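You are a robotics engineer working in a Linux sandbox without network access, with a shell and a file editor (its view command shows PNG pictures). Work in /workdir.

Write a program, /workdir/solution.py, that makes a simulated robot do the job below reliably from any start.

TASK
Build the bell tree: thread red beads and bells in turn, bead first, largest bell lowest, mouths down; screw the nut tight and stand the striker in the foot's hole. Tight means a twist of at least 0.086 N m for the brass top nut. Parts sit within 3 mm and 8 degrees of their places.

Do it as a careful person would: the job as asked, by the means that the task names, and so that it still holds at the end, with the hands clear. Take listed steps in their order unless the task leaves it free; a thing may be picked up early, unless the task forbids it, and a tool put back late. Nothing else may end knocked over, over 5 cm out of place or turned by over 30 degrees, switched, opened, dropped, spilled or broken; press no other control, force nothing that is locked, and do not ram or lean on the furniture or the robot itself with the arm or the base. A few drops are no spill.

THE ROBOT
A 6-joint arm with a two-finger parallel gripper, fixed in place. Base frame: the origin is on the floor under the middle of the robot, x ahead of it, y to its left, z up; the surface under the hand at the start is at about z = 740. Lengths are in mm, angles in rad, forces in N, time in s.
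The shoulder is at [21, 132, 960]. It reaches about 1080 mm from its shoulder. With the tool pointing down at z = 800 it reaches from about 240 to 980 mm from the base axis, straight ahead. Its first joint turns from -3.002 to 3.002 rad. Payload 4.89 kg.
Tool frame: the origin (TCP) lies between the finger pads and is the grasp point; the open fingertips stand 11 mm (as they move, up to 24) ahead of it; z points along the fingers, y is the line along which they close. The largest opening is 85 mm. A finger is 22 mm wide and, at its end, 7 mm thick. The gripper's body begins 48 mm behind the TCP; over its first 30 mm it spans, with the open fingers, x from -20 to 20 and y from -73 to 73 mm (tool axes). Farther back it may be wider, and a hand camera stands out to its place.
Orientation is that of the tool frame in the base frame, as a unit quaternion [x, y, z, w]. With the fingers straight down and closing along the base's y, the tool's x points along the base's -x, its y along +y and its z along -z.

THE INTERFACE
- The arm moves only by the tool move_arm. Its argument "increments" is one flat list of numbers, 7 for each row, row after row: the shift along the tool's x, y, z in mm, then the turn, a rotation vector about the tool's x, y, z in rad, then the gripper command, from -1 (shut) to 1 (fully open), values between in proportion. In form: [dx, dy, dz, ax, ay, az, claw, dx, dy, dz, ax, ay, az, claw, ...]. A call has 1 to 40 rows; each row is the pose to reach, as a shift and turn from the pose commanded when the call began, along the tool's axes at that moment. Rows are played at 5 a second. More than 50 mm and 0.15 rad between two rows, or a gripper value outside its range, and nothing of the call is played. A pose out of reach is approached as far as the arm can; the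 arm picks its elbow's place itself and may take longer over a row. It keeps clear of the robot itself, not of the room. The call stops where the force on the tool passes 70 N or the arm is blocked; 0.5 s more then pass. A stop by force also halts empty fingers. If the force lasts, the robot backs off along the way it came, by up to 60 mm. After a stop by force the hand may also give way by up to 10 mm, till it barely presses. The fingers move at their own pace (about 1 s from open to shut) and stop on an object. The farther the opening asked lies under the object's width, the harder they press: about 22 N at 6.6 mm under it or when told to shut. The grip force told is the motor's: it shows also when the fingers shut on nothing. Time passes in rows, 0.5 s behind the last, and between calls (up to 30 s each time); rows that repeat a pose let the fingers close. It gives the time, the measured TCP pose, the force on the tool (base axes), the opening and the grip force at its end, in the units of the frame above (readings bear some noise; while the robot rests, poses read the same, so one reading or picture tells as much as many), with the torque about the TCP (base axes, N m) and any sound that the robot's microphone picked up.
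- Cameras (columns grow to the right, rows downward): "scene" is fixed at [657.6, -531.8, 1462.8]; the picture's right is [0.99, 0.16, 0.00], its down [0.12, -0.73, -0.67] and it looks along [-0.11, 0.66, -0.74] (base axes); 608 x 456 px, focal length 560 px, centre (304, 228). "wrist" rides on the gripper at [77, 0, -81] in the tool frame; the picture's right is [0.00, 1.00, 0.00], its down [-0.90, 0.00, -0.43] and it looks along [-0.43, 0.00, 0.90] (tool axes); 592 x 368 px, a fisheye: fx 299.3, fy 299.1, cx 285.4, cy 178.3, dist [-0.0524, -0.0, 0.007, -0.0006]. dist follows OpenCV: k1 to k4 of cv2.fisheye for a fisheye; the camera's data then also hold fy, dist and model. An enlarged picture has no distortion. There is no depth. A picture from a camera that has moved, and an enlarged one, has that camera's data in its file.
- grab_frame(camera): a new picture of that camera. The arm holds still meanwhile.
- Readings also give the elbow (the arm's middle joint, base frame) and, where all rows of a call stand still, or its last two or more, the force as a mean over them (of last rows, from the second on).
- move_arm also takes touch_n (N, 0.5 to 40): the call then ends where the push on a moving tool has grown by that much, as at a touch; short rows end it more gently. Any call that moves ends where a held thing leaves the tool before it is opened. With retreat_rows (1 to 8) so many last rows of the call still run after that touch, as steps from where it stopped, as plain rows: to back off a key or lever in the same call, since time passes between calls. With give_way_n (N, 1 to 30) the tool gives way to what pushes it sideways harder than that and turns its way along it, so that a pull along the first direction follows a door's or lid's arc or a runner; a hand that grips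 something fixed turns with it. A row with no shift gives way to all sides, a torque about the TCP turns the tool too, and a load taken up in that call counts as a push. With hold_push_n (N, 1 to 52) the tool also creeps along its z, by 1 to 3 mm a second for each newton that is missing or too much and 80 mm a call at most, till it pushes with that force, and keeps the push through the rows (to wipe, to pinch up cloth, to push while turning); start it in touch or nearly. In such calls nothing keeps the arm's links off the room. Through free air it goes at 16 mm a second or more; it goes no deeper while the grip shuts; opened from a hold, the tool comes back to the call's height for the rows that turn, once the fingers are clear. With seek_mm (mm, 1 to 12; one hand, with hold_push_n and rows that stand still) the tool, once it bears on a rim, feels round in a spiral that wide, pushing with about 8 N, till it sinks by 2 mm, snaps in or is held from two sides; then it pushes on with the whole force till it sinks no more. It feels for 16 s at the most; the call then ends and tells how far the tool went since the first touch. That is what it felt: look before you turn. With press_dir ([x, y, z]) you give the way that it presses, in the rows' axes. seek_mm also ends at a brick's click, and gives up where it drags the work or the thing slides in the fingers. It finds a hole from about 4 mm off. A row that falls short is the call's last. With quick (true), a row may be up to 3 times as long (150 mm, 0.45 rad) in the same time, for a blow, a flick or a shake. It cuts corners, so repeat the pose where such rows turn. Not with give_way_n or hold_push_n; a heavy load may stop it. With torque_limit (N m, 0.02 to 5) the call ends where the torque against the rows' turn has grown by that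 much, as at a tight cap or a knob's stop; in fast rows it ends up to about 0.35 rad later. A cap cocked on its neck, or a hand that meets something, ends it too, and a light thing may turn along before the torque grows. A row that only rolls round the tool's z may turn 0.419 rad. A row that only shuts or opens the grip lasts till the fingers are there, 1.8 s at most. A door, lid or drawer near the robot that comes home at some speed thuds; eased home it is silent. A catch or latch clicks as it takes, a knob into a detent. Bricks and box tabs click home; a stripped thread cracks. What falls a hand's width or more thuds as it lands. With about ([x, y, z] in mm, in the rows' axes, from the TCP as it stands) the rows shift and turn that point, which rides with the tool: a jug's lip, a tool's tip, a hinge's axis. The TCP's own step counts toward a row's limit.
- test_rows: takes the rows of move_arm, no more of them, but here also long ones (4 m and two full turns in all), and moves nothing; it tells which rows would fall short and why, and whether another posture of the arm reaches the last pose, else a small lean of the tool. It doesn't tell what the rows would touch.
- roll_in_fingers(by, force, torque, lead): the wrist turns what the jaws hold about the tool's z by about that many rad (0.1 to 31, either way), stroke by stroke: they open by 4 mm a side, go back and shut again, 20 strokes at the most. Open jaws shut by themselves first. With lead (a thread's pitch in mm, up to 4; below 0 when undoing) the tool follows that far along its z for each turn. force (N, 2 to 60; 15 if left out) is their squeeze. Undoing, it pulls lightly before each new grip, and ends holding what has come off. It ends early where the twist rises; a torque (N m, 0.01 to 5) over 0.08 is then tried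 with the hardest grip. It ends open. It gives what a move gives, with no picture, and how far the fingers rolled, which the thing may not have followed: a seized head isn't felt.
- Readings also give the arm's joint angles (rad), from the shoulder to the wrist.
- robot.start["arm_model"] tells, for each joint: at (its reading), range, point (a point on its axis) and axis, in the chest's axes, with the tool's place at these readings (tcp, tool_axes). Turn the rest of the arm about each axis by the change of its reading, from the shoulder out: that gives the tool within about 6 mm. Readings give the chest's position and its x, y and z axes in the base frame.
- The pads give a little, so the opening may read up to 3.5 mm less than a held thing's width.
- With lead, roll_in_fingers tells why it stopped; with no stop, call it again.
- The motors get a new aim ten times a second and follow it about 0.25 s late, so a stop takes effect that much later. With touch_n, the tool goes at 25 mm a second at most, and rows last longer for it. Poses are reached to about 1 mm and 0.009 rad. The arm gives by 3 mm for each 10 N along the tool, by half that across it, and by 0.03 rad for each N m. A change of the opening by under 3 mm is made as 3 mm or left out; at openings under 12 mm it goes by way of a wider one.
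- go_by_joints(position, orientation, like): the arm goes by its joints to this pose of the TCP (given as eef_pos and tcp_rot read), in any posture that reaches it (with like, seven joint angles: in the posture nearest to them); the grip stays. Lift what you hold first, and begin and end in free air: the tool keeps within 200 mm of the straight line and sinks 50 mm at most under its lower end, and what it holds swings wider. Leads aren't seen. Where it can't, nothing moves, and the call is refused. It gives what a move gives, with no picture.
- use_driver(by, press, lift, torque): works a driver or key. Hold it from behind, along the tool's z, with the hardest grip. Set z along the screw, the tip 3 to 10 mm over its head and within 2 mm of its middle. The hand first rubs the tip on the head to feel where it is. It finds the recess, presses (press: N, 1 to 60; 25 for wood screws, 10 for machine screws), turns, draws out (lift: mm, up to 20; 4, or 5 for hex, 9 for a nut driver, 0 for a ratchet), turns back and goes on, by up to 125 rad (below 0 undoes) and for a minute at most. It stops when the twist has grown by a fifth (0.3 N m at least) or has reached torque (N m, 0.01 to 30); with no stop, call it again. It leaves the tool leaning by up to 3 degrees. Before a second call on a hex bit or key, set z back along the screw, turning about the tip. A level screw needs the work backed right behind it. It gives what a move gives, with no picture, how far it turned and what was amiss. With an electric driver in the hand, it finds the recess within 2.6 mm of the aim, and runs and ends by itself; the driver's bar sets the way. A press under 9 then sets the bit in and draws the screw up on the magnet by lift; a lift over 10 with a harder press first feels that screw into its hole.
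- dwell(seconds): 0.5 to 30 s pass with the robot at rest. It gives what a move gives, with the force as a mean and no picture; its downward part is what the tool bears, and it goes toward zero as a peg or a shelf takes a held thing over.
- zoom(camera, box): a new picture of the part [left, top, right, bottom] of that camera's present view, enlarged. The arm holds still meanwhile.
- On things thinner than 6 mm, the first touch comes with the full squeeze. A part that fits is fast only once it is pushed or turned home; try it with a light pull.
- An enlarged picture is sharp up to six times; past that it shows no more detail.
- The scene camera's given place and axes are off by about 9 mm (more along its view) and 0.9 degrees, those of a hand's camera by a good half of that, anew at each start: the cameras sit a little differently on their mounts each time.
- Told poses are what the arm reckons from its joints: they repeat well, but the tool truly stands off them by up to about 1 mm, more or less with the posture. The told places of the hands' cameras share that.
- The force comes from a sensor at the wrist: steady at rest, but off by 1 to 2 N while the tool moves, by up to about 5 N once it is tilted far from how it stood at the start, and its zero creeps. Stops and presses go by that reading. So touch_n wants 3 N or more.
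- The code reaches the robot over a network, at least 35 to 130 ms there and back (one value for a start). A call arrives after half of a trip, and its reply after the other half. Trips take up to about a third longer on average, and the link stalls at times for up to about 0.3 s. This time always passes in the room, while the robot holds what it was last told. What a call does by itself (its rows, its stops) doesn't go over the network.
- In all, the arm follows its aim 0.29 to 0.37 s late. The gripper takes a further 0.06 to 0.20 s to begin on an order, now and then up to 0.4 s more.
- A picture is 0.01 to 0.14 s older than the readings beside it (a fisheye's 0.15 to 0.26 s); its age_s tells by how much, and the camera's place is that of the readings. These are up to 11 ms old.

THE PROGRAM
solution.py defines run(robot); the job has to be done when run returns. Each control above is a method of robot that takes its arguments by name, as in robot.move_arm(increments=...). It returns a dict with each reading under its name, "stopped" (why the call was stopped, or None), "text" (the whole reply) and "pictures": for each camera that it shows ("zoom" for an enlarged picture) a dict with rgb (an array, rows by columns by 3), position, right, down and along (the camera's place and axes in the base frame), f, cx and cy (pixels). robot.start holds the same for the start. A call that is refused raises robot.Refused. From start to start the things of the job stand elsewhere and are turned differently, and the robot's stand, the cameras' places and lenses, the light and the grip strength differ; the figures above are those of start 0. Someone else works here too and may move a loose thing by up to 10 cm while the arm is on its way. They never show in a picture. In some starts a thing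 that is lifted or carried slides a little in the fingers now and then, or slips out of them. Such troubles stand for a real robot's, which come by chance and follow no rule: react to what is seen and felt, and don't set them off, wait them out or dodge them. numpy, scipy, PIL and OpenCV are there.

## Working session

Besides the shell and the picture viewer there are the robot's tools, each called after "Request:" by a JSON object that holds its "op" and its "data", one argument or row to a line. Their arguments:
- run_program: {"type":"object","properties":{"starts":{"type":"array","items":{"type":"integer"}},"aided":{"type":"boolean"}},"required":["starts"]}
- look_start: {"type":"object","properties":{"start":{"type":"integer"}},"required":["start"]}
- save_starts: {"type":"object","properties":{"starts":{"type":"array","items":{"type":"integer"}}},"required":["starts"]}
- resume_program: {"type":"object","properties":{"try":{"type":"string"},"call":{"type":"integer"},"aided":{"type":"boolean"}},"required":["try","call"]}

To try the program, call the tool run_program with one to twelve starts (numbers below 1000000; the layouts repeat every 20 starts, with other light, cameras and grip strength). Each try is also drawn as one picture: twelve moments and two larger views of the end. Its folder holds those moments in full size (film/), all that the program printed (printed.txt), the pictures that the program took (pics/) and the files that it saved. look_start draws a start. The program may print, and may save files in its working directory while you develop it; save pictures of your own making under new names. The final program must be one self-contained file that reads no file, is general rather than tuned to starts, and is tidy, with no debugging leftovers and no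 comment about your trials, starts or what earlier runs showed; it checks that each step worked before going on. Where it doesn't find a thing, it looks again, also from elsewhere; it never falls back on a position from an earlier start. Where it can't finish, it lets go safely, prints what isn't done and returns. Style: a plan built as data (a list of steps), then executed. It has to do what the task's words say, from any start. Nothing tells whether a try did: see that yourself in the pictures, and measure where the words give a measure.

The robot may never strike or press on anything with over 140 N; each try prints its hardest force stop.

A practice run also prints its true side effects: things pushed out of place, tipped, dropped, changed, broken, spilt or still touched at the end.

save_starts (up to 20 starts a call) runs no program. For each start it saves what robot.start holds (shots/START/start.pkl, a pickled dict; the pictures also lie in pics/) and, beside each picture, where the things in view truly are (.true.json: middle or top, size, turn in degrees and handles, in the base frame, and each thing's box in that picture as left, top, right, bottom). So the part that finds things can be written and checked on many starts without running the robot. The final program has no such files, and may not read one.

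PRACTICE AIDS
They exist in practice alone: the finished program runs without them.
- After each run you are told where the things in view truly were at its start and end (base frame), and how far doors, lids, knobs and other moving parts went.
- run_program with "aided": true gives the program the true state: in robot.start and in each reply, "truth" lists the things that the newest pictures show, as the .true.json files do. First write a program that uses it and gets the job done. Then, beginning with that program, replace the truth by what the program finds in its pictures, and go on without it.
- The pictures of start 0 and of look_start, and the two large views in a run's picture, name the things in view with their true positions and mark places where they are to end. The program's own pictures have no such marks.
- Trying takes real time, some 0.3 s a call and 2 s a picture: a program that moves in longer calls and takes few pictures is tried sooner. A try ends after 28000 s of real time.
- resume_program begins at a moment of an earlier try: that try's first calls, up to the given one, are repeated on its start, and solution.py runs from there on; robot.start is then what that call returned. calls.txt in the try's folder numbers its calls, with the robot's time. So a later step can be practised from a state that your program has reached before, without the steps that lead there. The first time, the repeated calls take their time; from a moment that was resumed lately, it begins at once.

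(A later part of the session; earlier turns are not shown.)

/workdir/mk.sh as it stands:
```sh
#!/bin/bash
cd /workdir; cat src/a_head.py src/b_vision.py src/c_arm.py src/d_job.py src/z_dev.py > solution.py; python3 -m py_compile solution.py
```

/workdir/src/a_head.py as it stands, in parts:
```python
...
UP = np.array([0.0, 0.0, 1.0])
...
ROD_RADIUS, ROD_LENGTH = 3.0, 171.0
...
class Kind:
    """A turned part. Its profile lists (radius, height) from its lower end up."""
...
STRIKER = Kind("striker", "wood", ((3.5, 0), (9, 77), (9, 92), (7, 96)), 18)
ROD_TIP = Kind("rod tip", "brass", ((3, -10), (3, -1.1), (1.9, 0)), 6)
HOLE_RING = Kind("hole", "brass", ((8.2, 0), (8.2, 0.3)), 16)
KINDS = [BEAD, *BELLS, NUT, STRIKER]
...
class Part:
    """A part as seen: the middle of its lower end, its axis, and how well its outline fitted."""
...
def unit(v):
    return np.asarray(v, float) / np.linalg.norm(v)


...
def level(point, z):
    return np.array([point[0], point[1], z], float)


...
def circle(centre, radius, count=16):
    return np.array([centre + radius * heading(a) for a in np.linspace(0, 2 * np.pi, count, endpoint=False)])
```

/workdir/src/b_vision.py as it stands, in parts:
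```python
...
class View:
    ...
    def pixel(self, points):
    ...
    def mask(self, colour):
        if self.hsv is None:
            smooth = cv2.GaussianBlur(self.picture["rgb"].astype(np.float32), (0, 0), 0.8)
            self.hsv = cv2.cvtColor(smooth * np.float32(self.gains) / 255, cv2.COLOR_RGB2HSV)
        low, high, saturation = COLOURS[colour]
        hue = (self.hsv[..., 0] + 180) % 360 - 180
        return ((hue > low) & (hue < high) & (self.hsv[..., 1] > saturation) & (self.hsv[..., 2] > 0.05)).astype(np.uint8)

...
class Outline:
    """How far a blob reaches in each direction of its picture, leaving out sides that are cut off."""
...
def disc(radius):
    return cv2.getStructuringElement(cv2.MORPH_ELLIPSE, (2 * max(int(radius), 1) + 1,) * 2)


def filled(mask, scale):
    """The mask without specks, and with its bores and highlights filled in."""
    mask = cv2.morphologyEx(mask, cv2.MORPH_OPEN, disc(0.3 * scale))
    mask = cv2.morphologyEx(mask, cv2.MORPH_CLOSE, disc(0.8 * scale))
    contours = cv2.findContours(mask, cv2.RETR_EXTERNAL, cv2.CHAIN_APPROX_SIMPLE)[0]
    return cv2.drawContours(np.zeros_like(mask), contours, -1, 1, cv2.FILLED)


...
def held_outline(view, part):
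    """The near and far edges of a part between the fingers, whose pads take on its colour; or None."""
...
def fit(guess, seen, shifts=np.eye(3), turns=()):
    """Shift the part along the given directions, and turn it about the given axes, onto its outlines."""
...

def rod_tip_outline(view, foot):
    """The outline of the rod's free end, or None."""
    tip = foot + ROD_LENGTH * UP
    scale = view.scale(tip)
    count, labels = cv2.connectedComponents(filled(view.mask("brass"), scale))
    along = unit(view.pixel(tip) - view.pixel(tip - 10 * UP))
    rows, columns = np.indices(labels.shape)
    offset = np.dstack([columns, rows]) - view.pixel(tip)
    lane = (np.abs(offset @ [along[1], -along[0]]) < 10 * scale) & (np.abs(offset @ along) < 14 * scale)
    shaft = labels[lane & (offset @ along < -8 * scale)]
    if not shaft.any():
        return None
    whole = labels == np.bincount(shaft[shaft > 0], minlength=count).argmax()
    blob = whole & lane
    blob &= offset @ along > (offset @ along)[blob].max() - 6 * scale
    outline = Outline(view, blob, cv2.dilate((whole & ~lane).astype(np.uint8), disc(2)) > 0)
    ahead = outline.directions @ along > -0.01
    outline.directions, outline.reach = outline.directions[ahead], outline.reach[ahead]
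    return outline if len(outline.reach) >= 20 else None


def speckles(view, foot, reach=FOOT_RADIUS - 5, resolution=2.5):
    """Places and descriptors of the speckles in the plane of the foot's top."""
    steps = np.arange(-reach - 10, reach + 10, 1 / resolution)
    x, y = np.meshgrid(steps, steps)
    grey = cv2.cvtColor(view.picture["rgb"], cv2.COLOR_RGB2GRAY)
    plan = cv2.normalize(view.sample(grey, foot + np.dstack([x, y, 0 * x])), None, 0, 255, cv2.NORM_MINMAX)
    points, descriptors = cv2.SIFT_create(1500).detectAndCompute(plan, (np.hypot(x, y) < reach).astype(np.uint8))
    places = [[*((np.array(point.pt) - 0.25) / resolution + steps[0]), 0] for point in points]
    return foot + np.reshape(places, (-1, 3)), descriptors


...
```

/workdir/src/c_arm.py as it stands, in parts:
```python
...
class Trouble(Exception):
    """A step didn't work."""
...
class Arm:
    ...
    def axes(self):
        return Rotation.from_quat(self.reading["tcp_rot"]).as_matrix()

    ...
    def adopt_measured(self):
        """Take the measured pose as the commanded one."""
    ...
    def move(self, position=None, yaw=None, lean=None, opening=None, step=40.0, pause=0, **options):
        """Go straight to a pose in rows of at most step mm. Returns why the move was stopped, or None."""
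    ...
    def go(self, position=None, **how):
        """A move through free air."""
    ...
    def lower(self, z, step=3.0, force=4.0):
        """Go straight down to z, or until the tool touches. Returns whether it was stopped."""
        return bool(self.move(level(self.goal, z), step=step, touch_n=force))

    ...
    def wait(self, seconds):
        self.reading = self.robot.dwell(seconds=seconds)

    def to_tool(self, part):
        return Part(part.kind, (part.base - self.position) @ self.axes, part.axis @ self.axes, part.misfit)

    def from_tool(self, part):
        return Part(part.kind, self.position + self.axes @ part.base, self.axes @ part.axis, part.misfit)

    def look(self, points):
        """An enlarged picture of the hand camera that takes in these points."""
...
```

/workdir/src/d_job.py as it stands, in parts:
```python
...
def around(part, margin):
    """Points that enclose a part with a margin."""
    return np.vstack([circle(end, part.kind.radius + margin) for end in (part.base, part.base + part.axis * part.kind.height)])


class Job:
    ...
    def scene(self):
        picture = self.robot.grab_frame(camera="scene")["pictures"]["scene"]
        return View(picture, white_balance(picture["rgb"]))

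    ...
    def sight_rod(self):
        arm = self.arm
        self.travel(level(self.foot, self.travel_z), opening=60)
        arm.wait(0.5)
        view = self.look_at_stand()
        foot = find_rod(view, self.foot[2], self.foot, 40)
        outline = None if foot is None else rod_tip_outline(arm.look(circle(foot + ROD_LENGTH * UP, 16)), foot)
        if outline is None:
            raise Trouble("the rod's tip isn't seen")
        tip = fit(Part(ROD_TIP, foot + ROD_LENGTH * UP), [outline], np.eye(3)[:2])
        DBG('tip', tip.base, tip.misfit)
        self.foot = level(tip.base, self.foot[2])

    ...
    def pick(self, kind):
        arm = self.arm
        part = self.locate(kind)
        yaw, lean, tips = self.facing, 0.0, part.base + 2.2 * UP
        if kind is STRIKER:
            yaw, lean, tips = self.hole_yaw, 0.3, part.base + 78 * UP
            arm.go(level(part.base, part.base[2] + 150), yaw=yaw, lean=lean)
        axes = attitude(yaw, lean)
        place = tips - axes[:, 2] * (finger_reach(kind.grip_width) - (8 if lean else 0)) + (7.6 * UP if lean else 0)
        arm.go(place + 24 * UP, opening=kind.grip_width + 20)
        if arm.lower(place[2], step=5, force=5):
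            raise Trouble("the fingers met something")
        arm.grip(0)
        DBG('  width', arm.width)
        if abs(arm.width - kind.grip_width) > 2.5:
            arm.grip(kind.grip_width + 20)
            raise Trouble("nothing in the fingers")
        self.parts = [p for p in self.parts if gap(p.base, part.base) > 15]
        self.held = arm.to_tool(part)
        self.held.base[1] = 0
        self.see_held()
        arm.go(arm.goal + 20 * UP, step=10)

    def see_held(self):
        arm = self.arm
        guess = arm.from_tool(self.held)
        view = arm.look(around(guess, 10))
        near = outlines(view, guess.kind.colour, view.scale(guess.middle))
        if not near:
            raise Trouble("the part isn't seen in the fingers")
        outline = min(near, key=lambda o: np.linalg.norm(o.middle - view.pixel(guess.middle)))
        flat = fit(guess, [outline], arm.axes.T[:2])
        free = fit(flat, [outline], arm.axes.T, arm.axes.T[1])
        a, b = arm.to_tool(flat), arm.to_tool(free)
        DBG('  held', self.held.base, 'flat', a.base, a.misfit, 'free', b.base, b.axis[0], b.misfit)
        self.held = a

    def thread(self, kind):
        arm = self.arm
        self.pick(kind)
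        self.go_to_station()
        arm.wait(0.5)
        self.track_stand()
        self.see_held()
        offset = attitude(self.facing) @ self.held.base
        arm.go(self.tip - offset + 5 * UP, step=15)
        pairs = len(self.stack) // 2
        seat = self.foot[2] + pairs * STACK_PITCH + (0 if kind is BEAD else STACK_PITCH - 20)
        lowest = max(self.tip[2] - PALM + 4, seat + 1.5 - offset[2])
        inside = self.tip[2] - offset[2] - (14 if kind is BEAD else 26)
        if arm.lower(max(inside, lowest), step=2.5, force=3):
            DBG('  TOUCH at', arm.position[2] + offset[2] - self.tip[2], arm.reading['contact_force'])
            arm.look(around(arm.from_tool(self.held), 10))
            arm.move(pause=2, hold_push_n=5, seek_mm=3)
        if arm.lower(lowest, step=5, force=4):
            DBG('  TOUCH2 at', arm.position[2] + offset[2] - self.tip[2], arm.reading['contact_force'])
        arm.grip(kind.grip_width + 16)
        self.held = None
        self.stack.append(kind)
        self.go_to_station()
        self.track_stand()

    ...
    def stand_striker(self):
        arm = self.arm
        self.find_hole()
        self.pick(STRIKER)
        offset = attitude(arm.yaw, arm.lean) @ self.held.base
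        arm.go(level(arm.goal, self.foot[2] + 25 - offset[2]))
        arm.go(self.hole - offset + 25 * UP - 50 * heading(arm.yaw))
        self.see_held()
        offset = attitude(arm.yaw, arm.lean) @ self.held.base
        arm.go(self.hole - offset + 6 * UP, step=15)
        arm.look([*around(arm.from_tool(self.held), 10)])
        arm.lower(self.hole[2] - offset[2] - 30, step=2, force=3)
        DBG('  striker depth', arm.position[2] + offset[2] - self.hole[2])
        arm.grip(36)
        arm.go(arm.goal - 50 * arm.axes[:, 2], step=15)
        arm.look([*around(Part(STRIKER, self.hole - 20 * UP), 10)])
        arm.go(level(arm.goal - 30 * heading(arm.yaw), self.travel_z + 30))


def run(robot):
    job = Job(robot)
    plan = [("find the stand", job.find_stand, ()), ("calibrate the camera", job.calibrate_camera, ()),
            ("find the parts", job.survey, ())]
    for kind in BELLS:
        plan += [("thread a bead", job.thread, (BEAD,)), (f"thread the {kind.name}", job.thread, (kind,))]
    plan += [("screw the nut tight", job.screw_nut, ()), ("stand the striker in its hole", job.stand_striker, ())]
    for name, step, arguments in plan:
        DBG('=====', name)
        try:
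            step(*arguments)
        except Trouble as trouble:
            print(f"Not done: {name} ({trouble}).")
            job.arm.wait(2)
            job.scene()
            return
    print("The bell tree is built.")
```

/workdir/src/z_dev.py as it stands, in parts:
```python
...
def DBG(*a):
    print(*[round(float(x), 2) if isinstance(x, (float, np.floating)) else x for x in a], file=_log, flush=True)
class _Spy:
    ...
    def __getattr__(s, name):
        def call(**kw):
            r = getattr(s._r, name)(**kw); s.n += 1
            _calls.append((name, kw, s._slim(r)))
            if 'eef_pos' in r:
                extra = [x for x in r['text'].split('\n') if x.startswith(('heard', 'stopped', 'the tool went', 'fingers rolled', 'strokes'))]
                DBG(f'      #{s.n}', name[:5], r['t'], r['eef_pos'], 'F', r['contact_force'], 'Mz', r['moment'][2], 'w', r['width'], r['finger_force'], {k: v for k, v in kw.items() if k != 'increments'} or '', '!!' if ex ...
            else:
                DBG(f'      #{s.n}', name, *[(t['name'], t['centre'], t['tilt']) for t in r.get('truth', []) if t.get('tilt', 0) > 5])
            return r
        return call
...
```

```bash
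cd /workdir && python3 - <<'EOF'
d=open('src/d_job.py').read()
old=d[d.index("    def see_held(self):"):d.index("    def thread(self, kind):")]
new='''    def see_held(self):
        arm = self.arm
        guess = arm.from_tool(self.held)
        if guess.kind is STRIKER:
            view = arm.look(circle(guess.base, 25))
            outline = end_outline(view, "wood", guess.base, -guess.axis)
            if outline is None:
                raise Trouble("the part isn't seen in the fingers")
            end = fit(Part(STRIKER_TIP, guess.base, -guess.axis), [outline], np.eye(3)[:2])
            a = arm.to_tool(Part(STRIKER, end.base, guess.axis))
            DBG('  held', self.held.base, 'flat', a.base, end.misfit)
            self.held = a
            return
        view = arm.look(around(guess, 12))
        outline = held_outline(view, guess)
        if outline is None:
            raise Trouble("the part isn't seen in the fingers")
        flat = fit(guess, [outline], arm.axes.T[:2])
        free = fit(flat, [outline], arm.axes.T)
        a, b = arm.to_tool(flat), arm.to_tool(free)
        DBG('  held', self.held.base, 'flat', a.base, a.misfit, 'free', b.base, b.misfit)
        self.held = a if abs(a.base[2] - b.base[2]) < 2 else b

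'''
d=d.replace(old,new)
d=d.replace('''        if arm.lower(max(inside, lowest), step=2.5, force=3):''','''        if arm.lower(max(inside, lowest), step=2.5, force=7):''')
d=d.replace("if arm.lower(lowest, step=5, force=4):","if arm.lower(lowest, step=5, force=7):")
d=d.replace("rod_tip_outline(arm.look(circle(foot + ROD_LENGTH * UP, 16)), foot)","end_outline(arm.look(circle(foot + ROD_LENGTH * UP, 16)), \"brass\", foot + ROD_LENGTH * UP, UP)")
d=d.replace("arm.lower(self.hole[2] - offset[2] - 30, step=2, force=3)","arm.lower(self.hole[2] - offset[2] - 30, step=2, force=6)")
d=d.replace('''        arm.go(level(arm.goal, self.foot[2] + 25 - offset[2]))
''','''        arm.go(level(arm.goal, self.foot[2] + 25 - offset[2]))
        self.see_held()
''')
d=d.replace('''        self.see_held()
        arm.go(arm.goal + 20 * UP, step=10)''','''        if kind is not STRIKER:
            self.see_held()
        arm.go(arm.goal + 20 * UP, step=10)''')
d=d.replace('''            job.arm.wait(2)
            job.scene()
''','''            job.arm.wait(2)
            job.scene()
            robot.grab_frame(camera="wrist")
            job.arm.adopt_measured()
            job.arm.move(level(job.arm.goal, job.travel_z + 60))
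            robot.grab_frame(camera="wrist")
''')
open('src/d_job.py','w').write(d)
b=open('src/b_vision.py').read()
old=b[b.index("def rod_tip_outline"):b.index("def speckles")]
new='''def end_outline(view, colour, end, outward):
    """The outline of the free end of a thin shaft, or None."""
    scale = view.scale(end)
    count, labels = cv2.connectedComponents(filled(view.mask(colour), scale))
    along = unit(view.pixel(end) - view.pixel(end - 10 * outward))
    rows, columns = np.indices(labels.shape)
    offset = np.dstack([columns, rows]) - view.pixel(end)
    lane = (np.abs(offset @ [along[1], -along[0]]) < 10 * scale) & (np.abs(offset @ along) < 14 * scale)
    shaft = labels[lane & (offset @ along < -8 * scale)]
    if not shaft.any():
        return None
    whole = labels == np.bincount(shaft[shaft > 0], minlength=count).argmax()
    blob = whole & lane
    blob &= offset @ along > (offset @ along)[blob].max() - 6 * scale
    outline = Outline(view, blob, cv2.dilate((whole & ~lane).astype(np.uint8), disc(2)) > 0)
    ahead = outline.directions @ along > -0.01
    outline.directions, outline.reach = outline.directions[ahead], outline.reach[ahead]
    return outline if len(outline.reach) >= 20 else None


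'''
b=b.replace(old,new)
open('src/b_vision.py','w').write(b)
a=open('src/a_head.py').read()
a=a.replace('HOLE_RING =','STRIKER_TIP = Kind("striker\'s tip", "wood", ((3.5, -10), (3.5, -1), (2.5, 0)), 7)\nHOLE_RING =')
open('src/a_head.py','w').write(a)
z=open('src/z_dev.py').read()
z=z.replace("""                DBG(f'      #{s.n}', name, *[(t['name'], t['centre'], t['tilt']) for t in r.get('truth', []) if t.get('tilt', 0) > 5])
""","""                DBG(f'      #{s.n}', name)
            if 'eef_pos' in r: s.last = r
            for t in r.get('truth', []):
                c = np.array(t['centre']); pos = np.array(s.last['eef_pos']); ax = Rotation.from_quat(s.last['tcp_rot']).as_matrix()
                if s.last['finger_force'] > 10 and s.last['width'] > 5 and np.linalg.norm(c - pos) < (70 if 'striker' in t['name'] else 32) and 'stand' not in t['name'] and 'board' not in t['name']:
                    DBG('    TRUE held', t['name'], (c - pos) @ ax + [0, 0, 48 if 'striker' in t['name'] else 9 if 'nut' in t['name'] else 10], 'tilt', t['tilt'])
                elif not any(n == t['name'] and np.linalg.norm(c - p) < 2.5 for n, p in s.known):
                    if any(n == t['name'] for n, p in s.known) and s.n > 30: DBG('    TRUE new', t['name'], c, 'tilt', t['tilt'])
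                    s.known.append((t['name'], c))
""")
z=z.replace("s.n = 0\n","s.n = 0; s.last = robot.start; s.known = []\n")
open('src/z_dev.py','w').write(z)
EOF
./mk.sh
```

```text
(no output)
```

Request:
{"op": "run_program", "data": {
  "starts": [2,3,4,5,6,7],
  "aided": true
}}

```text
start 2: the program ran to its end; ended at 625 s after 395 calls; force stops 0; side effects: none; picture: runs/010_start2/film.png
truly, at the start (base frame, mm): bell tree stand middle [734.0, -42.0, 838.0], turned -97.0 degrees; red spacer bead middle [748.0, -175.0, 768.0], turned -90.0 degrees; largest chime bell middle [761.0, 196.0, 768.0], turned -94.0 degrees; red spacer bead middle [748.0, -240.0, 768.0], turned -90.0 degrees; large chime bell middle [843.0, 100.0, 768.0], turned -94.0 degrees; red spacer bead middle [748.0, -305.0, 768.0], turned -90.0 degrees; broad chime bell middle [667.0, 112.0, 768.0], turned -94.0 degrees; red spacer bead middle [683.0, -175.0, 768.0], turned -90.0 degrees; narrow chime bell middle [849.0, 190.0, 768.0], turned -94.0 degrees; red spacer bead middle [683.0, -240.0, 768.0], turned -90.0 degrees; little chime bell middle [673.0, 202.0, 768.0], turned -94.0 degrees; red spacer bead middle [683.0, -305.0, 768.0], turned -90.0 degrees; smallest chime bell middle [755.0, 106.0, 768.0], turned -94.0 degrees; wooden striker middle [816.0, -285.0, 791.0], turned -90.0 degrees; brass top nut middle [816.0, -195.0, 767.0], turned -90.0 degrees
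truly, at the end (base frame, mm): bell tree stand middle [734.0, -42.0, 838.0], turned -97.0 degrees; largest chime bell middle [735.0, -42.0, 783.0], turned -95.0 degrees; large chime bell middle [734.0, -42.0, 810.0], turned -95.0 degrees; broad chime bell middle [735.0, -41.0, 837.0], turned -97.0 degrees; narrow chime bell middle [735.0, -42.0, 864.0], turned -97.0 degrees; little chime bell middle [735.0, -42.0, 891.0], turned -96.0 degrees; smallest chime bell middle [735.0, -42.0, 917.0], turned -97.0 degrees; wooden striker middle [728.0, -92.0, 794.0], turned -90.0 degrees; brass top nut middle [734.0, -42.0, 936.0], turned -120.0 degrees; bead board middle [748.0, -240.0, 752.0], turned -90.0 degrees; bell board middle [758.0, 151.0, 749.0], turned -94.0 degrees
The bell tree is built.

start 3: the program ran to its end; ended at 631 s after 395 calls; force stops 0; side effects: none; picture: runs/010_start3/film.png
truly, at the start (base frame, mm): bell tree stand middle [676.0, -2.0, 838.0], turned -90.0 degrees; red spacer bead middle [698.0, -125.0, 768.0], turned -90.0 degrees; largest chime bell middle [735.0, 246.0, 768.0], turned -95.0 degrees; red spacer bead middle [698.0, -190.0, 768.0], turned -90.0 degrees; large chime bell middle [814.0, 148.0, 768.0], turned -95.0 degrees; red spacer bead middle [698.0, -255.0, 768.0], turned -90.0 degrees; broad chime bell middle [639.0, 164.0, 768.0], turned -95.0 degrees; red spacer bead middle [633.0, -125.0, 768.0], turned -90.0 degrees; narrow chime bell middle [823.0, 238.0, 768.0], turned -95.0 degrees; red spacer bead middle [633.0, -190.0, 768.0], turned -90.0 degrees; little chime bell middle [648.0, 254.0, 768.0], turned -95.0 degrees; red spacer bead middle [633.0, -255.0, 768.0], turned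 -90.0 degrees; smallest chime bell middle [727.0, 156.0, 768.0], turned -95.0 degrees; wooden striker middle [766.0, -235.0, 791.0], turned -90.0 degrees; brass top nut middle [766.0, -145.0, 767.0], turned -90.0 degrees; bell board middle [731.0, 201.0, 749.0], turned -95.0 degrees
truly, at the end (base frame, mm): bell tree stand middle [676.0, -2.0, 838.0], turned -90.0 degrees; largest chime bell middle [676.0, -2.0, 783.0], turned -101.0 degrees; large chime bell middle [676.0, -2.0, 810.0], turned -102.0 degrees; broad chime bell middle [677.0, -2.0, 837.0], turned -102.0 degrees; narrow chime bell middle [677.0, -2.0, 864.0], turned -101.0 degrees; little chime bell middle [677.0, -2.0, 891.0], turned -99.0 degrees; smallest chime bell middle [676.0, -2.0, 917.0], turned -101.0 degrees; wooden striker middle [676.0, -52.0, 794.0], turned -75.0 degrees; brass top nut middle [676.0, -2.0, 936.0], turned -117.0 degrees; bead board middle [698.0, -189.0, 752.0], turned -90.0 degrees; bell board middle [731.0, 201.0, 749.0], turned -95.0 degrees
The bell tree is built.

start 4: the program ran to its end; ended at 254 s after 200 calls; force stops 0; side effects: none; picture: runs/010_start4/film.png
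truly, at the start (base frame, mm): bell tree stand middle [636.0, 113.0, 838.0], turned -84.0 degrees; red spacer bead middle [603.0, -33.0, 768.0], turned -95.0 degrees; largest chime bell middle [593.0, 349.0, 768.0], turned -94.0 degrees; red spacer bead middle [597.0, -98.0, 768.0], turned -95.0 degrees; large chime bell middle [676.0, 254.0, 768.0], turned -94.0 degrees; red spacer bead middle [592.0, -162.0, 768.0], turned -95.0 degrees; broad chime bell middle [500.0, 264.0, 768.0], turned -94.0 degrees; red spacer bead middle [538.0, -27.0, 768.0], turned -95.0 degrees; narrow chime bell middle [681.0, 343.0, 768.0], turned -94.0 degrees; red spacer bead middle [532.0, -92.0, 768.0], turned -95.0 degrees; little chime bell middle [505.0, 354.0, 768.0], turned -94.0 degrees; red spacer bead middle [527.0, -157.0, 768.0], turned -95.0 degrees; smallest chime bell middle [588.0, 259.0, 768.0], turned -94.0 degrees; wooden striker middle [661.0, -148.0, 791.0], turned -95.0 degrees; brass top nut middle [669.0, -58.0, 767.0], turned -95.0 degrees; bell board middle [591.0, 304.0, 749.0], turned -94.0 degrees
truly, at the end (base frame, mm): bell tree stand middle [636.0, 112.0, 838.0], turned -84.0 degrees; largest chime bell middle [636.0, 113.0, 783.0], turned -82.0 degrees; red spacer bead middle [636.0, 112.0, 830.0], turned -101.0 degrees; large chime bell middle [636.0, 113.0, 810.0], turned -83.0 degrees; red spacer bead middle [592.0, -162.0, 768.0], turned -95.0 degrees; broad chime bell middle [500.0, 264.0, 768.0], turned -94.0 degrees; narrow chime bell middle [681.0, 343.0, 768.0], turned -94.0 degrees; red spacer bead middle [532.0, -92.0, 768.0], turned -95.0 degrees; little chime bell middle [505.0, 354.0, 768.0], turned -94.0 degrees; red spacer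 bead middle [527.0, -157.0, 768.0], turned -95.0 degrees; smallest chime bell middle [588.0, 259.0, 768.0], turned -94.0 degrees; wooden striker middle [661.0, -148.0, 791.0], turned -95.0 degrees; brass top nut middle [669.0, -58.0, 767.0], turned -95.0 degrees; bead board middle [597.0, -98.0, 752.0], turned -95.0 degrees
Not done: thread the broad bell (no broad bell is found).

start 5: the program ran to its end; ended at 293 s after 231 calls; force stops 0; side effects: none; picture: runs/010_start5/film.png
truly, at the start (base frame, mm): bell tree stand middle [420.0, 654.0, 838.0], turned -36.0 degrees; red spacer bead middle [511.0, 547.0, 768.0], turned -45.0 degrees; largest chime bell middle [244.0, 814.0, 768.0], turned -43.0 degrees; red spacer bead middle [557.0, 501.0, 768.0], turned -45.0 degrees; large chime bell middle [370.0, 817.0, 768.0], turned -43.0 degrees; red spacer bead middle [603.0, 455.0, 768.0], turned -45.0 degrees; broad chime bell middle [250.0, 689.0, 768.0], turned -43.0 degrees; red spacer bead middle [465.0, 501.0, 768.0], turned -45.0 degrees; narrow chime bell middle [304.0, 879.0, 768.0], turned -43.0 degrees; red spacer bead middle [511.0, 455.0, 768.0], turned -45.0 degrees; little chime bell middle [184.0, 750.0, 768.0], turned -43.0 degrees; red spacer bead middle [557.0, 409.0, 768.0], turned -45.0 degrees; smallest chime bell middle [310.0, 753.0, 768.0], turned -43.0 degrees; wooden striker middle [637.0, 517.0, 791.0], turned -45.0 degrees; brass top nut middle [573.0, 581.0, 767.0], turned -45.0 degrees; bead board middle [557.0, 501.0, 752.0], turned -45.0 degrees
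truly, at the end (base frame, mm): bell tree stand middle [420.0, 654.0, 838.0], turned -36.0 degrees; largest chime bell middle [420.0, 654.0, 783.0], turned -39.0 degrees; large chime bell middle [420.0, 654.0, 810.0], turned -40.0 degrees; red spacer bead middle [603.0, 455.0, 768.0], turned -45.0 degrees; broad chime bell middle [420.0, 654.0, 837.0], turned -41.0 degrees; narrow chime bell middle [304.0, 879.0, 768.0], turned -43.0 degrees; red spacer bead middle [419.0, 654.0, 857.0], turned -52.0 degrees; little chime bell middle [184.0, 750.0, 768.0], turned -43.0 degrees; red spacer bead middle [557.0, 409.0, 768.0], turned -45.0 degrees; smallest chime bell middle [310.0, 753.0, 768.0], turned -43.0 degrees; wooden striker middle [637.0, 517.0, 791.0], turned -45.0 degrees; brass top nut middle [573.0, 581.0, 767.0], turned -45.0 degrees; bell board middle [277.0, 784.0, 749.0], turned -43.0 degrees
Not done: thread the narrow bell (a pose was out of reach).

start 6: the program ran to its end; ended at 191 s after 156 calls; force stops 0; side effects: none; picture: runs/010_start6/film.png
truly, at the start (base frame, mm): bell tree stand middle [704.0, 58.0, 838.0], turned -85.0 degrees; red spacer bead middle [691.0, -79.0, 768.0], turned -89.0 degrees; largest chime bell middle [720.0, 300.0, 768.0], turned -85.0 degrees; red spacer bead middle [692.0, -144.0, 768.0], turned -89.0 degrees; large chime bell middle [815.0, 217.0, 768.0], turned -85.0 degrees; red spacer bead middle [693.0, -209.0, 768.0], turned -89.0 degrees; broad chime bell middle [640.0, 202.0, 768.0], turned -85.0 degrees; red spacer bead middle [626.0, -80.0, 768.0], turned -89.0 degrees; narrow chime bell middle [807.0, 307.0, 768.0], turned -85.0 degrees; red spacer bead middle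 [627.0, -145.0, 768.0], turned -89.0 degrees; little chime bell middle [632.0, 292.0, 768.0], turned -85.0 degrees; red spacer bead middle [628.0, -210.0, 768.0], turned -89.0 degrees; smallest chime bell middle [727.0, 210.0, 768.0], turned -85.0 degrees; wooden striker middle [761.0, -188.0, 791.0], turned -89.0 degrees; brass top nut middle [759.0, -98.0, 767.0], turned -89.0 degrees; bead board middle [692.0, -144.0, 752.0], turned -89.0 degrees
truly, at the end (base frame, mm): bell tree stand middle [704.0, 58.0, 838.0], turned -85.0 degrees; largest chime bell middle [704.0, 58.0, 783.0], turned -87.0 degrees; red spacer bead middle [692.0, -144.0, 768.0], turned -89.0 degrees; large chime bell middle [786.0, 229.0, 768.0], turned -82.0 degrees; red spacer bead middle [693.0, -209.0, 768.0], turned -89.0 degrees; broad chime bell middle [640.0, 202.0, 768.0], turned -85.0 degrees; red spacer bead middle [705.0, 58.0, 803.0], turned -112.0 degrees; narrow chime bell middle [807.0, 307.0, 768.0], turned -85.0 degrees; red spacer bead middle [627.0, -145.0, 768.0], turned -89.0 degrees; little chime bell middle [632.0, 292.0, 768.0], turned -85.0 degrees; red spacer bead middle [628.0, -210.0, 768.0], turned -89.0 degrees; smallest chime bell middle [727.0, 210.0, 768.0], turned -85.0 degrees; wooden striker middle [761.0, -187.0, 791.0], turned -89.0 degrees; brass top nut middle [759.0, -97.0, 767.0], turned -89.0 degrees; bell board middle [724.0, 255.0, 749.0], turned -85.0 degrees
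Not done: thread the large bell (a move was stopped in row 1: the held thing left the tool; the commanded pose is now the measured one).

start 7: the program ran to its end; ended at 48 s after 45 calls; force stops 0; side effects: none; picture: runs/010_start7/film.png
truly, at the start (base frame, mm): bell tree stand middle [615.0, -39.0, 838.0], turned -79.0 degrees; red spacer bead middle [607.0, -183.0, 768.0], turned -95.0 degrees; largest chime bell middle [601.0, 201.0, 768.0], turned -93.0 degrees; red spacer bead middle [601.0, -247.0, 768.0], turned -95.0 degrees; large chime bell middle [684.0, 107.0, 768.0], turned -93.0 degrees; red spacer bead middle [594.0, -312.0, 768.0], turned -95.0 degrees; broad chime bell middle [508.0, 116.0, 768.0], turned -93.0 degrees; red spacer bead middle [542.0, -177.0, 768.0], turned -95.0 degrees; narrow chime bell middle [688.0, 197.0, 768.0], turned -93.0 degrees; red spacer bead middle [536.0, -241.0, 768.0], turned -95.0 degrees; little chime bell middle [513.0, 206.0, 768.0], turned -93.0 degrees; red spacer bead middle [530.0, -306.0, 768.0], turned -95.0 degrees; smallest chime bell middle [596.0, 111.0, 768.0], turned -93.0 degrees; wooden striker middle [664.0, -299.0, 791.0], turned -95.0 degrees; brass top nut middle [673.0, -209.0, 767.0], turned -95.0 degrees; bell board middle [598.0, 156.0, 749.0], turned -93.0 degrees
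truly, at the end (base frame, mm): bell tree stand middle [704.0, -73.0, 838.0], turned -76.0 degrees; red spacer bead middle [607.0, -183.0, 768.0], turned -95.0 degrees; largest chime bell middle [601.0, 201.0, 768.0], turned -93.0 degrees; red spacer bead middle [601.0, -247.0, 768.0], turned -95.0 degrees; large chime bell middle [684.0, 107.0, 768.0], turned -93.0 degrees; red spacer bead middle [594.0, -312.0, 768.0], turned -95.0 degrees; broad chime bell middle [508.0, 116.0, 768.0], turned -93.0 degrees; red spacer bead middle [542.0, -177.0, 768.0], turned -95.0 degrees; narrow chime bell middle [688.0, 197.0, 768.0], turned -93.0 degrees; red spacer bead middle [536.0, -241.0, 768.0], turned -95.0 degrees; little chime bell middle [513.0, 206.0, 768.0], turned -93.0 degrees; red spacer bead middle [530.0, -306.0, 768.0], turned -95.0 degrees; smallest chime bell middle [596.0, 111.0, 768.0], turned -93.0 degrees; wooden striker middle [664.0, -299.0, 791.0], turned -95.0 degrees; brass top nut middle [673.0, -209.0, 767.0], turned -95.0 degrees; bell board middle [598.0, 156.0, 749.0], turned -93.0 degrees
Not done: calibrate the camera (the rod's tip isn't seen).
```

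```bash
cd /workdir; for s in 2 3; do echo "##### $s"; grep -v '^      #[^!]*$' runs/010_start$s/dbg.txt | grep -v '  look\|  free\|^track\|  width' | cut -c1-200; done | awk '{print}' | head -190
```

```text
##### 2
===== find the stand
===== calibrate the camera
tip [733.97 -42.35 936.67] 0.04
      #43 move_ 53.1 [734.6, -38.8, 960.4] F [-0.5, 0.2, 0.5] Mz 0.0 w 0.0 29.8 {'touch_n': 3.0} !! stopped in row 23: the force on the tool changed by as much as was asked; the commanded pose now lie
tip [734.02 -42.56 936.68] 0.05
calib [ 0.14  1.49 -0.45 -0.01 -0.01 -0.01] 0.26 rise 0.01 foot [734.02 -42.56 765.68]
===== find the parts
survey [745.83 172.12 765.68] [('largest bell', [760.0, 195.0, 758.0], 0.25), ('broad bell', [667.0, 111.0, 758.0], 0.2), ('large bell', [842.0, 99.0, 758.0], 0.38), ('little bell', [673.0, 201.0, 758
survey [ 722.22 -257.23  765.68] [('bead', [682.0, -175.0, 758.0], 0.26), ('bead', [682.0, -241.0, 758.0], 0.49), ('bead', [682.0, -306.0, 758.0], 0.29), ('bead', [747.0, -175.0, 758.0], 0.32), ('bead
===== thread a bead
    TRUE held red spacer bead [ 0.24  0.76 26.1 ] tilt 1
    TRUE held red spacer bead [ 0.24  0.76 26.1 ] tilt 1
  held [ 0.28  0.   26.42] flat [ 0.45 -0.27 26.42] 0.11 free [-0.13 -0.29 27.15] 0.1
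    TRUE held red spacer bead [ 0.53  0.44 25.7 ] tilt 1
    TRUE held red spacer bead [ 0.4  -0.05 25.5 ] tilt 0
    TRUE held red spacer bead [ 0.91  0.18 25.5 ] tilt 1
    TRUE held red spacer bead [ 0.92  0.28 25.5 ] tilt 1
    TRUE held red spacer bead [ 0.92  0.28 25.5 ] tilt 1
    TRUE held red spacer bead [ 0.92  0.28 25.5 ] tilt 1
  held [ 0.45 -0.27 26.42] flat [ 0.31  0.08 26.42] 0.1 free [ 0.87  0.08 25.69] 0.05
    TRUE held red spacer bead [ 0.51  0.2  25.7 ] tilt 1
    TRUE held red spacer bead [ 0.32  0.32 25.9 ] tilt 1
    TRUE held red spacer bead [ 0.73  0.49 25.5 ] tilt 1
      #77 move_ 92.0 [734.6, -42.6, 892.5] F [-0.5, 0.0, -0.2] Mz 0.01 w 33.6 0.1  !! heard: thud
    TRUE new red spacer bead [734. -42. 776.] tilt 0
===== thread the largest bell
    TRUE held largest chime bell [ 0.04  0.8  21.9 ] tilt 0
    TRUE held largest chime bell [ 0.04  0.8  21.9 ] tilt 0
  held [-0.03  0.   22.22] flat [-0.03  0.26 22.22] 0.29 free [ 0.7  -0.08 21.06] 0.02
    TRUE held largest chime bell [-0.26  0.72 21.7 ] tilt 0
    TRUE held largest chime bell [ 0.57 -0.13 21.9 ] tilt 0
    TRUE held largest chime bell [-0.58  0.43 21.5 ] tilt 0
    TRUE held largest chime bell [-0.58  0.33 22.2 ] tilt 0
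    TRUE held largest chime bell [-0.58  0.33 22.2 ] tilt 0
    TRUE held largest chime bell [-0.58  0.33 22.2 ] tilt 0
  held [-0.03  0.26 22.22] flat [-0.16  0.02 22.22] 0.31 free [ 0.56 -0.18 20.91] 0.04
    TRUE held largest chime bell [ 0.12  0.39 21.8 ] tilt 0
    TRUE held largest chime bell [-0.41  0.32 22.1 ] tilt 0
    TRUE held largest chime bell [-0.5   0.43 21.8 ] tilt 0
    TRUE new largest chime bell [734. -42. 783.] tilt 0
===== thread a bead
    TRUE held red spacer bead [-0.11  0.5  25.9 ] tilt 0
    TRUE held red spacer bead [-0.11  0.5  25.9 ] tilt 0
  held [ 0.07  0.   26.22] flat [-0.18 -0.21 26.22] 0.07 free [-0.23 -0.21 26.27] 0.07
    TRUE held red spacer bead [-0.11  0.5  26.  ] tilt 0
    TRUE held red spacer bead [-0.25 -0.29 26.  ] tilt 0
    TRUE held red spacer bead [ 0.05  0.9  26.  ] tilt 0
    TRUE held red spacer bead [ 0.14  0.69 25.9 ] tilt 0
    TRUE held red spacer bead [ 0.14  0.69 25.9 ] tilt 0
    TRUE held red spacer bead [ 0.14  0.69 25.9 ] tilt 0
  held [-0.18 -0.21 26.22] flat [-0.13 -0.03 26.22] 0.1 free [ 0.45 -0.02 25.48] 0.05
    TRUE held red spacer bead [ 0.22  0.29 25.9 ] tilt 0
    TRUE held red spacer bead [-0.19  0.11 26.  ] tilt 0
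    TRUE held red spacer bead [-0.09  0.21 25.5 ] tilt 0
    TRUE new red spacer bead [734. -42. 803.] tilt 0
===== thread the large bell
    TRUE held large chime bell [-0.27  0.49 22.6 ] tilt 0
    TRUE held large chime bell [-0.27  0.49 22.6 ] tilt 0
  held [-0.13  0.   22.92] flat [-0.24  0.16 22.92] 0.2 free [ 0.36 -0.09 22.01] 0.02
    TRUE held large chime bell [-0.38  0.3  23.4 ] tilt 0
    TRUE held large chime bell [-0.49  0.7  23.2 ] tilt 0
    TRUE held large chime bell [-0.29  0.19 22.6 ] tilt 0
    TRUE held large chime bell [-0.11 -0.22 22.5 ] tilt 0
    TRUE held large chime bell [-0.11 -0.22 22.5 ] tilt 0
    TRUE held large chime bell [-0.11 -0.22 22.5 ] tilt 0
  held [-0.24  0.16 22.92] flat [ 0.03 -0.01 22.92] 0.26 free [ 0.82 -0.4  21.7 ] 0.03
    TRUE held large chime bell [-0.79  0.67 22.8 ] tilt 0
    TRUE held large chime bell [-0.29  0.64 23.2 ] tilt 0
    TRUE held large chime bell [-0.5   0.55 22.3 ] tilt 0
    TRUE new large chime bell [734. -42. 810.] tilt 0
===== thread a bead
    TRUE held red spacer bead [ 0.32  0.32 26.5 ] tilt 0
    TRUE held red spacer bead [ 0.32  0.32 26.5 ] tilt 0
  held [ 0.47  0.   26.82] flat [ 0.19  0.14 26.82] 0.37 free [ 0.05  0.13 27.  ] 0.37
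    TRUE held red spacer bead [-0.12  0.24 26.1 ] tilt 0
    TRUE held red spacer bead [ 0.23  0.45 26.9 ] tilt 0
    TRUE held red spacer bead [-0.08  0.37 25.7 ] tilt 0
    TRUE held red spacer bead [ 0.03  0.47 26.6 ] tilt 0
    TRUE held red spacer bead [ 0.03  0.47 26.6 ] tilt 0
    TRUE held red spacer bead [ 0.03  0.47 26.6 ] tilt 0
  held [ 0.19  0.14 26.82] flat [ 0.34  0.01 26.82] 0.09 free [ 0.87  0.01 26.14] 0.05
    TRUE held red spacer bead [ 0.34  0.15 26.  ] tilt 0
    TRUE held red spacer bead [ 0.19 -0.14 26.5 ] tilt 0
    TRUE held red spacer bead [ 0.14  0.76 26.8 ] tilt 0
    TRUE new red spacer bead [734. -42. 830.] tilt 0
===== thread the broad bell
    TRUE held broad chime bell [ 0.39 -0.15 23.1 ] tilt 0
    TRUE held broad chime bell [ 0.39 -0.15 23.1 ] tilt 0
  held [ 0.31  0.   23.42] flat [ 0.25 -0.04 23.42] 0.26 free [ 1.08 -0.07 22.27] 0.01
    TRUE held broad chime bell [-0.01 -0.23 23.1 ] tilt 0
    TRUE held broad chime bell [-0.   -0.02 22.6 ] tilt 0
    TRUE held broad chime bell [-0.19  0.16 23.  ] tilt 0
    TRUE held broad chime bell [-0.2   0.09 22.8 ] tilt 0
    TRUE held broad chime bell [-0.2   0.09 22.8 ] tilt 0
    TRUE held broad chime bell [-0.2   0.09 22.8 ] tilt 0
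  held [ 0.25 -0.04 23.42] flat [ 0.09  0.02 23.42] 0.24 free [ 0.88  0.   22.33] 0.02
    TRUE held broad chime bell [-0.1   0.09 23.6 ] tilt 0
    TRUE held broad chime bell [-0.52  0.01 23.5 ] tilt 0
    TRUE held broad chime bell [-0.52  0.01 22.9 ] tilt 0
    TRUE new broad chime bell [734. -42. 837.] tilt 0
===== thread a bead
    TRUE held red spacer bead [ 0.02  0.49 25.9 ] tilt 0
    TRUE held red spacer bead [ 0.02  0.49 25.9 ] tilt 0
  held [ 0.23  0.   26.22] flat [-0.2   0.01 26.22] 0.11 free [-0.46  0.01 26.55] 0.11
    TRUE held red spacer bead [-0.18  0.4  25.7 ] tilt 0
    TRUE held red spacer bead [ 0.34  0.09 25.6 ] tilt 0
    TRUE held red spacer bead [-0.53  0.66 26.2 ] tilt 0
    TRUE held red spacer bead [ 0.34  0.01 25.3 ] tilt 0
    TRUE held red spacer bead [ 0.34  0.01 25.3 ] tilt 0
    TRUE held red spacer bead [ 0.34  0.01 25.3 ] tilt 0
  held [-0.2   0.01 26.22] flat [-0.11 -0.17 26.22] 0.08 free [ 0.21 -0.18 25.81] 0.07
    TRUE held red spacer bead [ 0.13 -0.18 25.6 ] tilt 0
    TRUE held red spacer bead [-0.66 -0.04 25.3 ] tilt 0
    TRUE held red spacer bead [-0.33  0.66 25.8 ] tilt 0
    TRUE new red spacer bead [735. -42. 857.] tilt 0
===== thread the narrow bell
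    TRUE held narrow chime bell [ 0.14  0.26 24.3 ] tilt 0
    TRUE held narrow chime bell [ 0.14  0.26 24.3 ] tilt 0
  held [ 0.56  0.   24.62] flat [ 0.81 -0.28 24.62] 0.15 free [ 0.26 -0.27 25.41] 0.03
    TRUE held narrow chime bell [ 0.36  0.65 24.1 ] tilt 0
    TRUE held narrow chime bell [ 0.36  0.55 24.8 ] tilt 0
    TRUE held narrow chime bell [ 0.45  0.35 24.7 ] tilt 0
    TRUE held narrow chime bell [ 0.46  0.55 24.2 ] tilt 0
    TRUE held narrow chime bell [ 0.46  0.55 24.2 ] tilt 0
    TRUE held narrow chime bell [ 0.46  0.55 24.2 ] tilt 0
  held [ 0.81 -0.28 24.62] flat [ 0.45 -0.01 24.62] 0.09 free [ 0.14 -0.04 25.07] 0.03
    TRUE held narrow chime bell [ 0.63  0.04 24.7 ] tilt 0
    TRUE held narrow chime bell [ 0.24  0.16 24.1 ] tilt 0
    TRUE held narrow chime bell [ 0.04  0.27 24.7 ] tilt 0
    TRUE new narrow chime bell [735. -42. 864.] tilt 0
===== thread a bead
    TRUE held red spacer bead [-0.8   0.64 25.7 ] tilt 0
    TRUE held red spacer bead [-0.8   0.64 25.7 ] tilt 0
  held [-0.67  0.   26.02] flat [-1.09  0.16 26.02] 0.4 free [-1.48  0.14 26.5 ] 0.4
    TRUE held red spacer bead [-0.7   0.54 25.5 ] tilt 0
    TRUE held red spacer bead [-1.11  0.36 25.2 ] tilt 0
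    TRUE held red spacer bead [-0.63 -0.03 25.3 ] tilt 0
    TRUE held red spacer bead [-0.62  0.26 25.2 ] tilt 0
    TRUE held red spacer bead [-0.62  0.26 25.2 ] tilt 0
    TRUE held red spacer bead [-0.62  0.26 25.2 ] tilt 0
  held [-1.09  0.16 26.02] flat [-1.02 -0.3  26.02] 0.08 free [-0.66 -0.34 25.56] 0.06
    TRUE held red spacer bead [-0.4   0.65 25.1 ] tilt 0
    TRUE held red spacer bead [-1.33  0.1  25.7 ] tilt 0
    TRUE held red spacer bead [-1.41  0.51 25.4 ] tilt 0
    TRUE new red spacer bead [735. -42. 884.] tilt 0
===== thread the little bell
    TRUE held little chime bell [ 0.26  0.53 24.3 ] tilt 0
    TRUE held little chime bell [ 0.26  0.53 24.3 ] tilt 0
  held [ 0.33  0.   24.62] flat [ 0.37 -0.25 24.62] 0.02 free [ 0.43 -0.25 24.53] 0.02
    TRUE held little chime bell [ 0.07  0.64 24.  ] tilt 0
    TRUE held little chime bell [ 0.1   0.45 24.3 ] tilt 0
    TRUE held little chime bell [-0.57  0.49 23.8 ] tilt 0
    TRUE held little chime bell [ 0.1   0.55 24.6 ] tilt 0
    TRUE held little chime bell [ 0.1   0.55 24.6 ] tilt 0
    TRUE held little chime bell [ 0.1   0.55 24.6 ] tilt 0
  held [ 0.37 -0.25 24.62] flat [ 0.44 -0.53 24.62] 0.1 free [ 0.02 -0.45 25.21] 0.01
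    TRUE held little chime bell [-0.45  0.88 23.8 ] tilt 0
      #291 move_ 347.0 [734.9, -42.0, 946.1] F [-1.0, -0.6, -1.2] Mz 0.0 w 35.9 38.8 {'touch_n': 7} !! stopped in row 12: the force on the tool changed by as much as was asked; the commanded pose now 
    TRUE held little chime bell [-0.07 -0.05 24.1 ] tilt 0
  TOUCH at -15.2 [-1.0, -0.6, -1.2]
    TRUE held little chime bell [-0.07 -0.05 24.1 ] tilt 0
      #293 move_ 355.6 [734.7, -42.5, 904.9] F [-0.4, -0.4, 0.7] Mz 0.0 w 35.9 39.1 {'hold_push_n': 5, 'seek_mm': 3} !! the tool went since the first touch: [-0.3, -0.5, -32.9] stopped in row 3: it sa
    TRUE held red spacer bead [-0.19  0.42 31.9 ] tilt 0
    TRUE held little chime bell [-0.22  0.45 24.9 ] tilt 0
    TRUE held red spacer bead [-0.29  0.47 31.9 ] tilt 0
    TRUE held little chime bell [-0.32  0.49 23.9 ] tilt 0
    TRUE new little chime bell [735. -42. 890.] tilt 0
===== thread a bead
    TRUE held red spacer bead [-0.27  0.75 26.  ] tilt 0
    TRUE held red spacer bead [-0.27  0.75 26.  ] tilt 0
  held [-0.18  0.   26.32] flat [-0.43  0.54 26.32] 0.37 free [-0.46  0.54 26.35] 0.37
    TRUE held red spacer bead [-0.38  0.35 25.7 ] tilt 0
    TRUE held red spacer bead [-0.21  0.44 26.2 ] tilt 0
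    TRUE held red spacer bead [ 0.01  0.13 25.4 ] tilt 0
    TRUE held red spacer bead [ 0.    0.03 25.4 ] tilt 0
    TRUE held red spacer bead [ 0.    0.03 25.4 ] tilt 0
    TRUE held red spacer bead [ 0.    0.03 25.4 ] tilt 0
  held [-0.43  0.54 26.32] flat [-0.07 -0.41 26.32] 0.11 free [ 0.56 -0.51 25.5 ] 0.07
    TRUE held red spacer bead [-0.28  0.45 25.5 ] tilt 0
    TRUE held red spacer bead [ 0.53  0.5  26.4 ] tilt 0
    TRUE held red spacer bead [-0.27  0.55 26.5 ] tilt 0
    TRUE new red spacer bead [735. -42. 910.] tilt 0
===== thread the smallest bell
    TRUE held smallest chime bell [ 0.01 -0.43 25.2 ] tilt 0
    TRUE held smallest chime bell [ 0.01 -0.43 25.2 ] tilt 0
  held [ 0.08  0.   25.52] flat [-0.05 -0.37 25.52] 0.24 free [ 0.93 -0.42 23.98] 0.13
    TRUE held smallest chime bell [-0.29 -0.42 25.3 ] tilt 0
    TRUE held smallest chime bell [-0.17  0.08 24.9 ] tilt 0
    TRUE held smallest chime bell [-0.73  0.47 25.3 ] tilt 0
```

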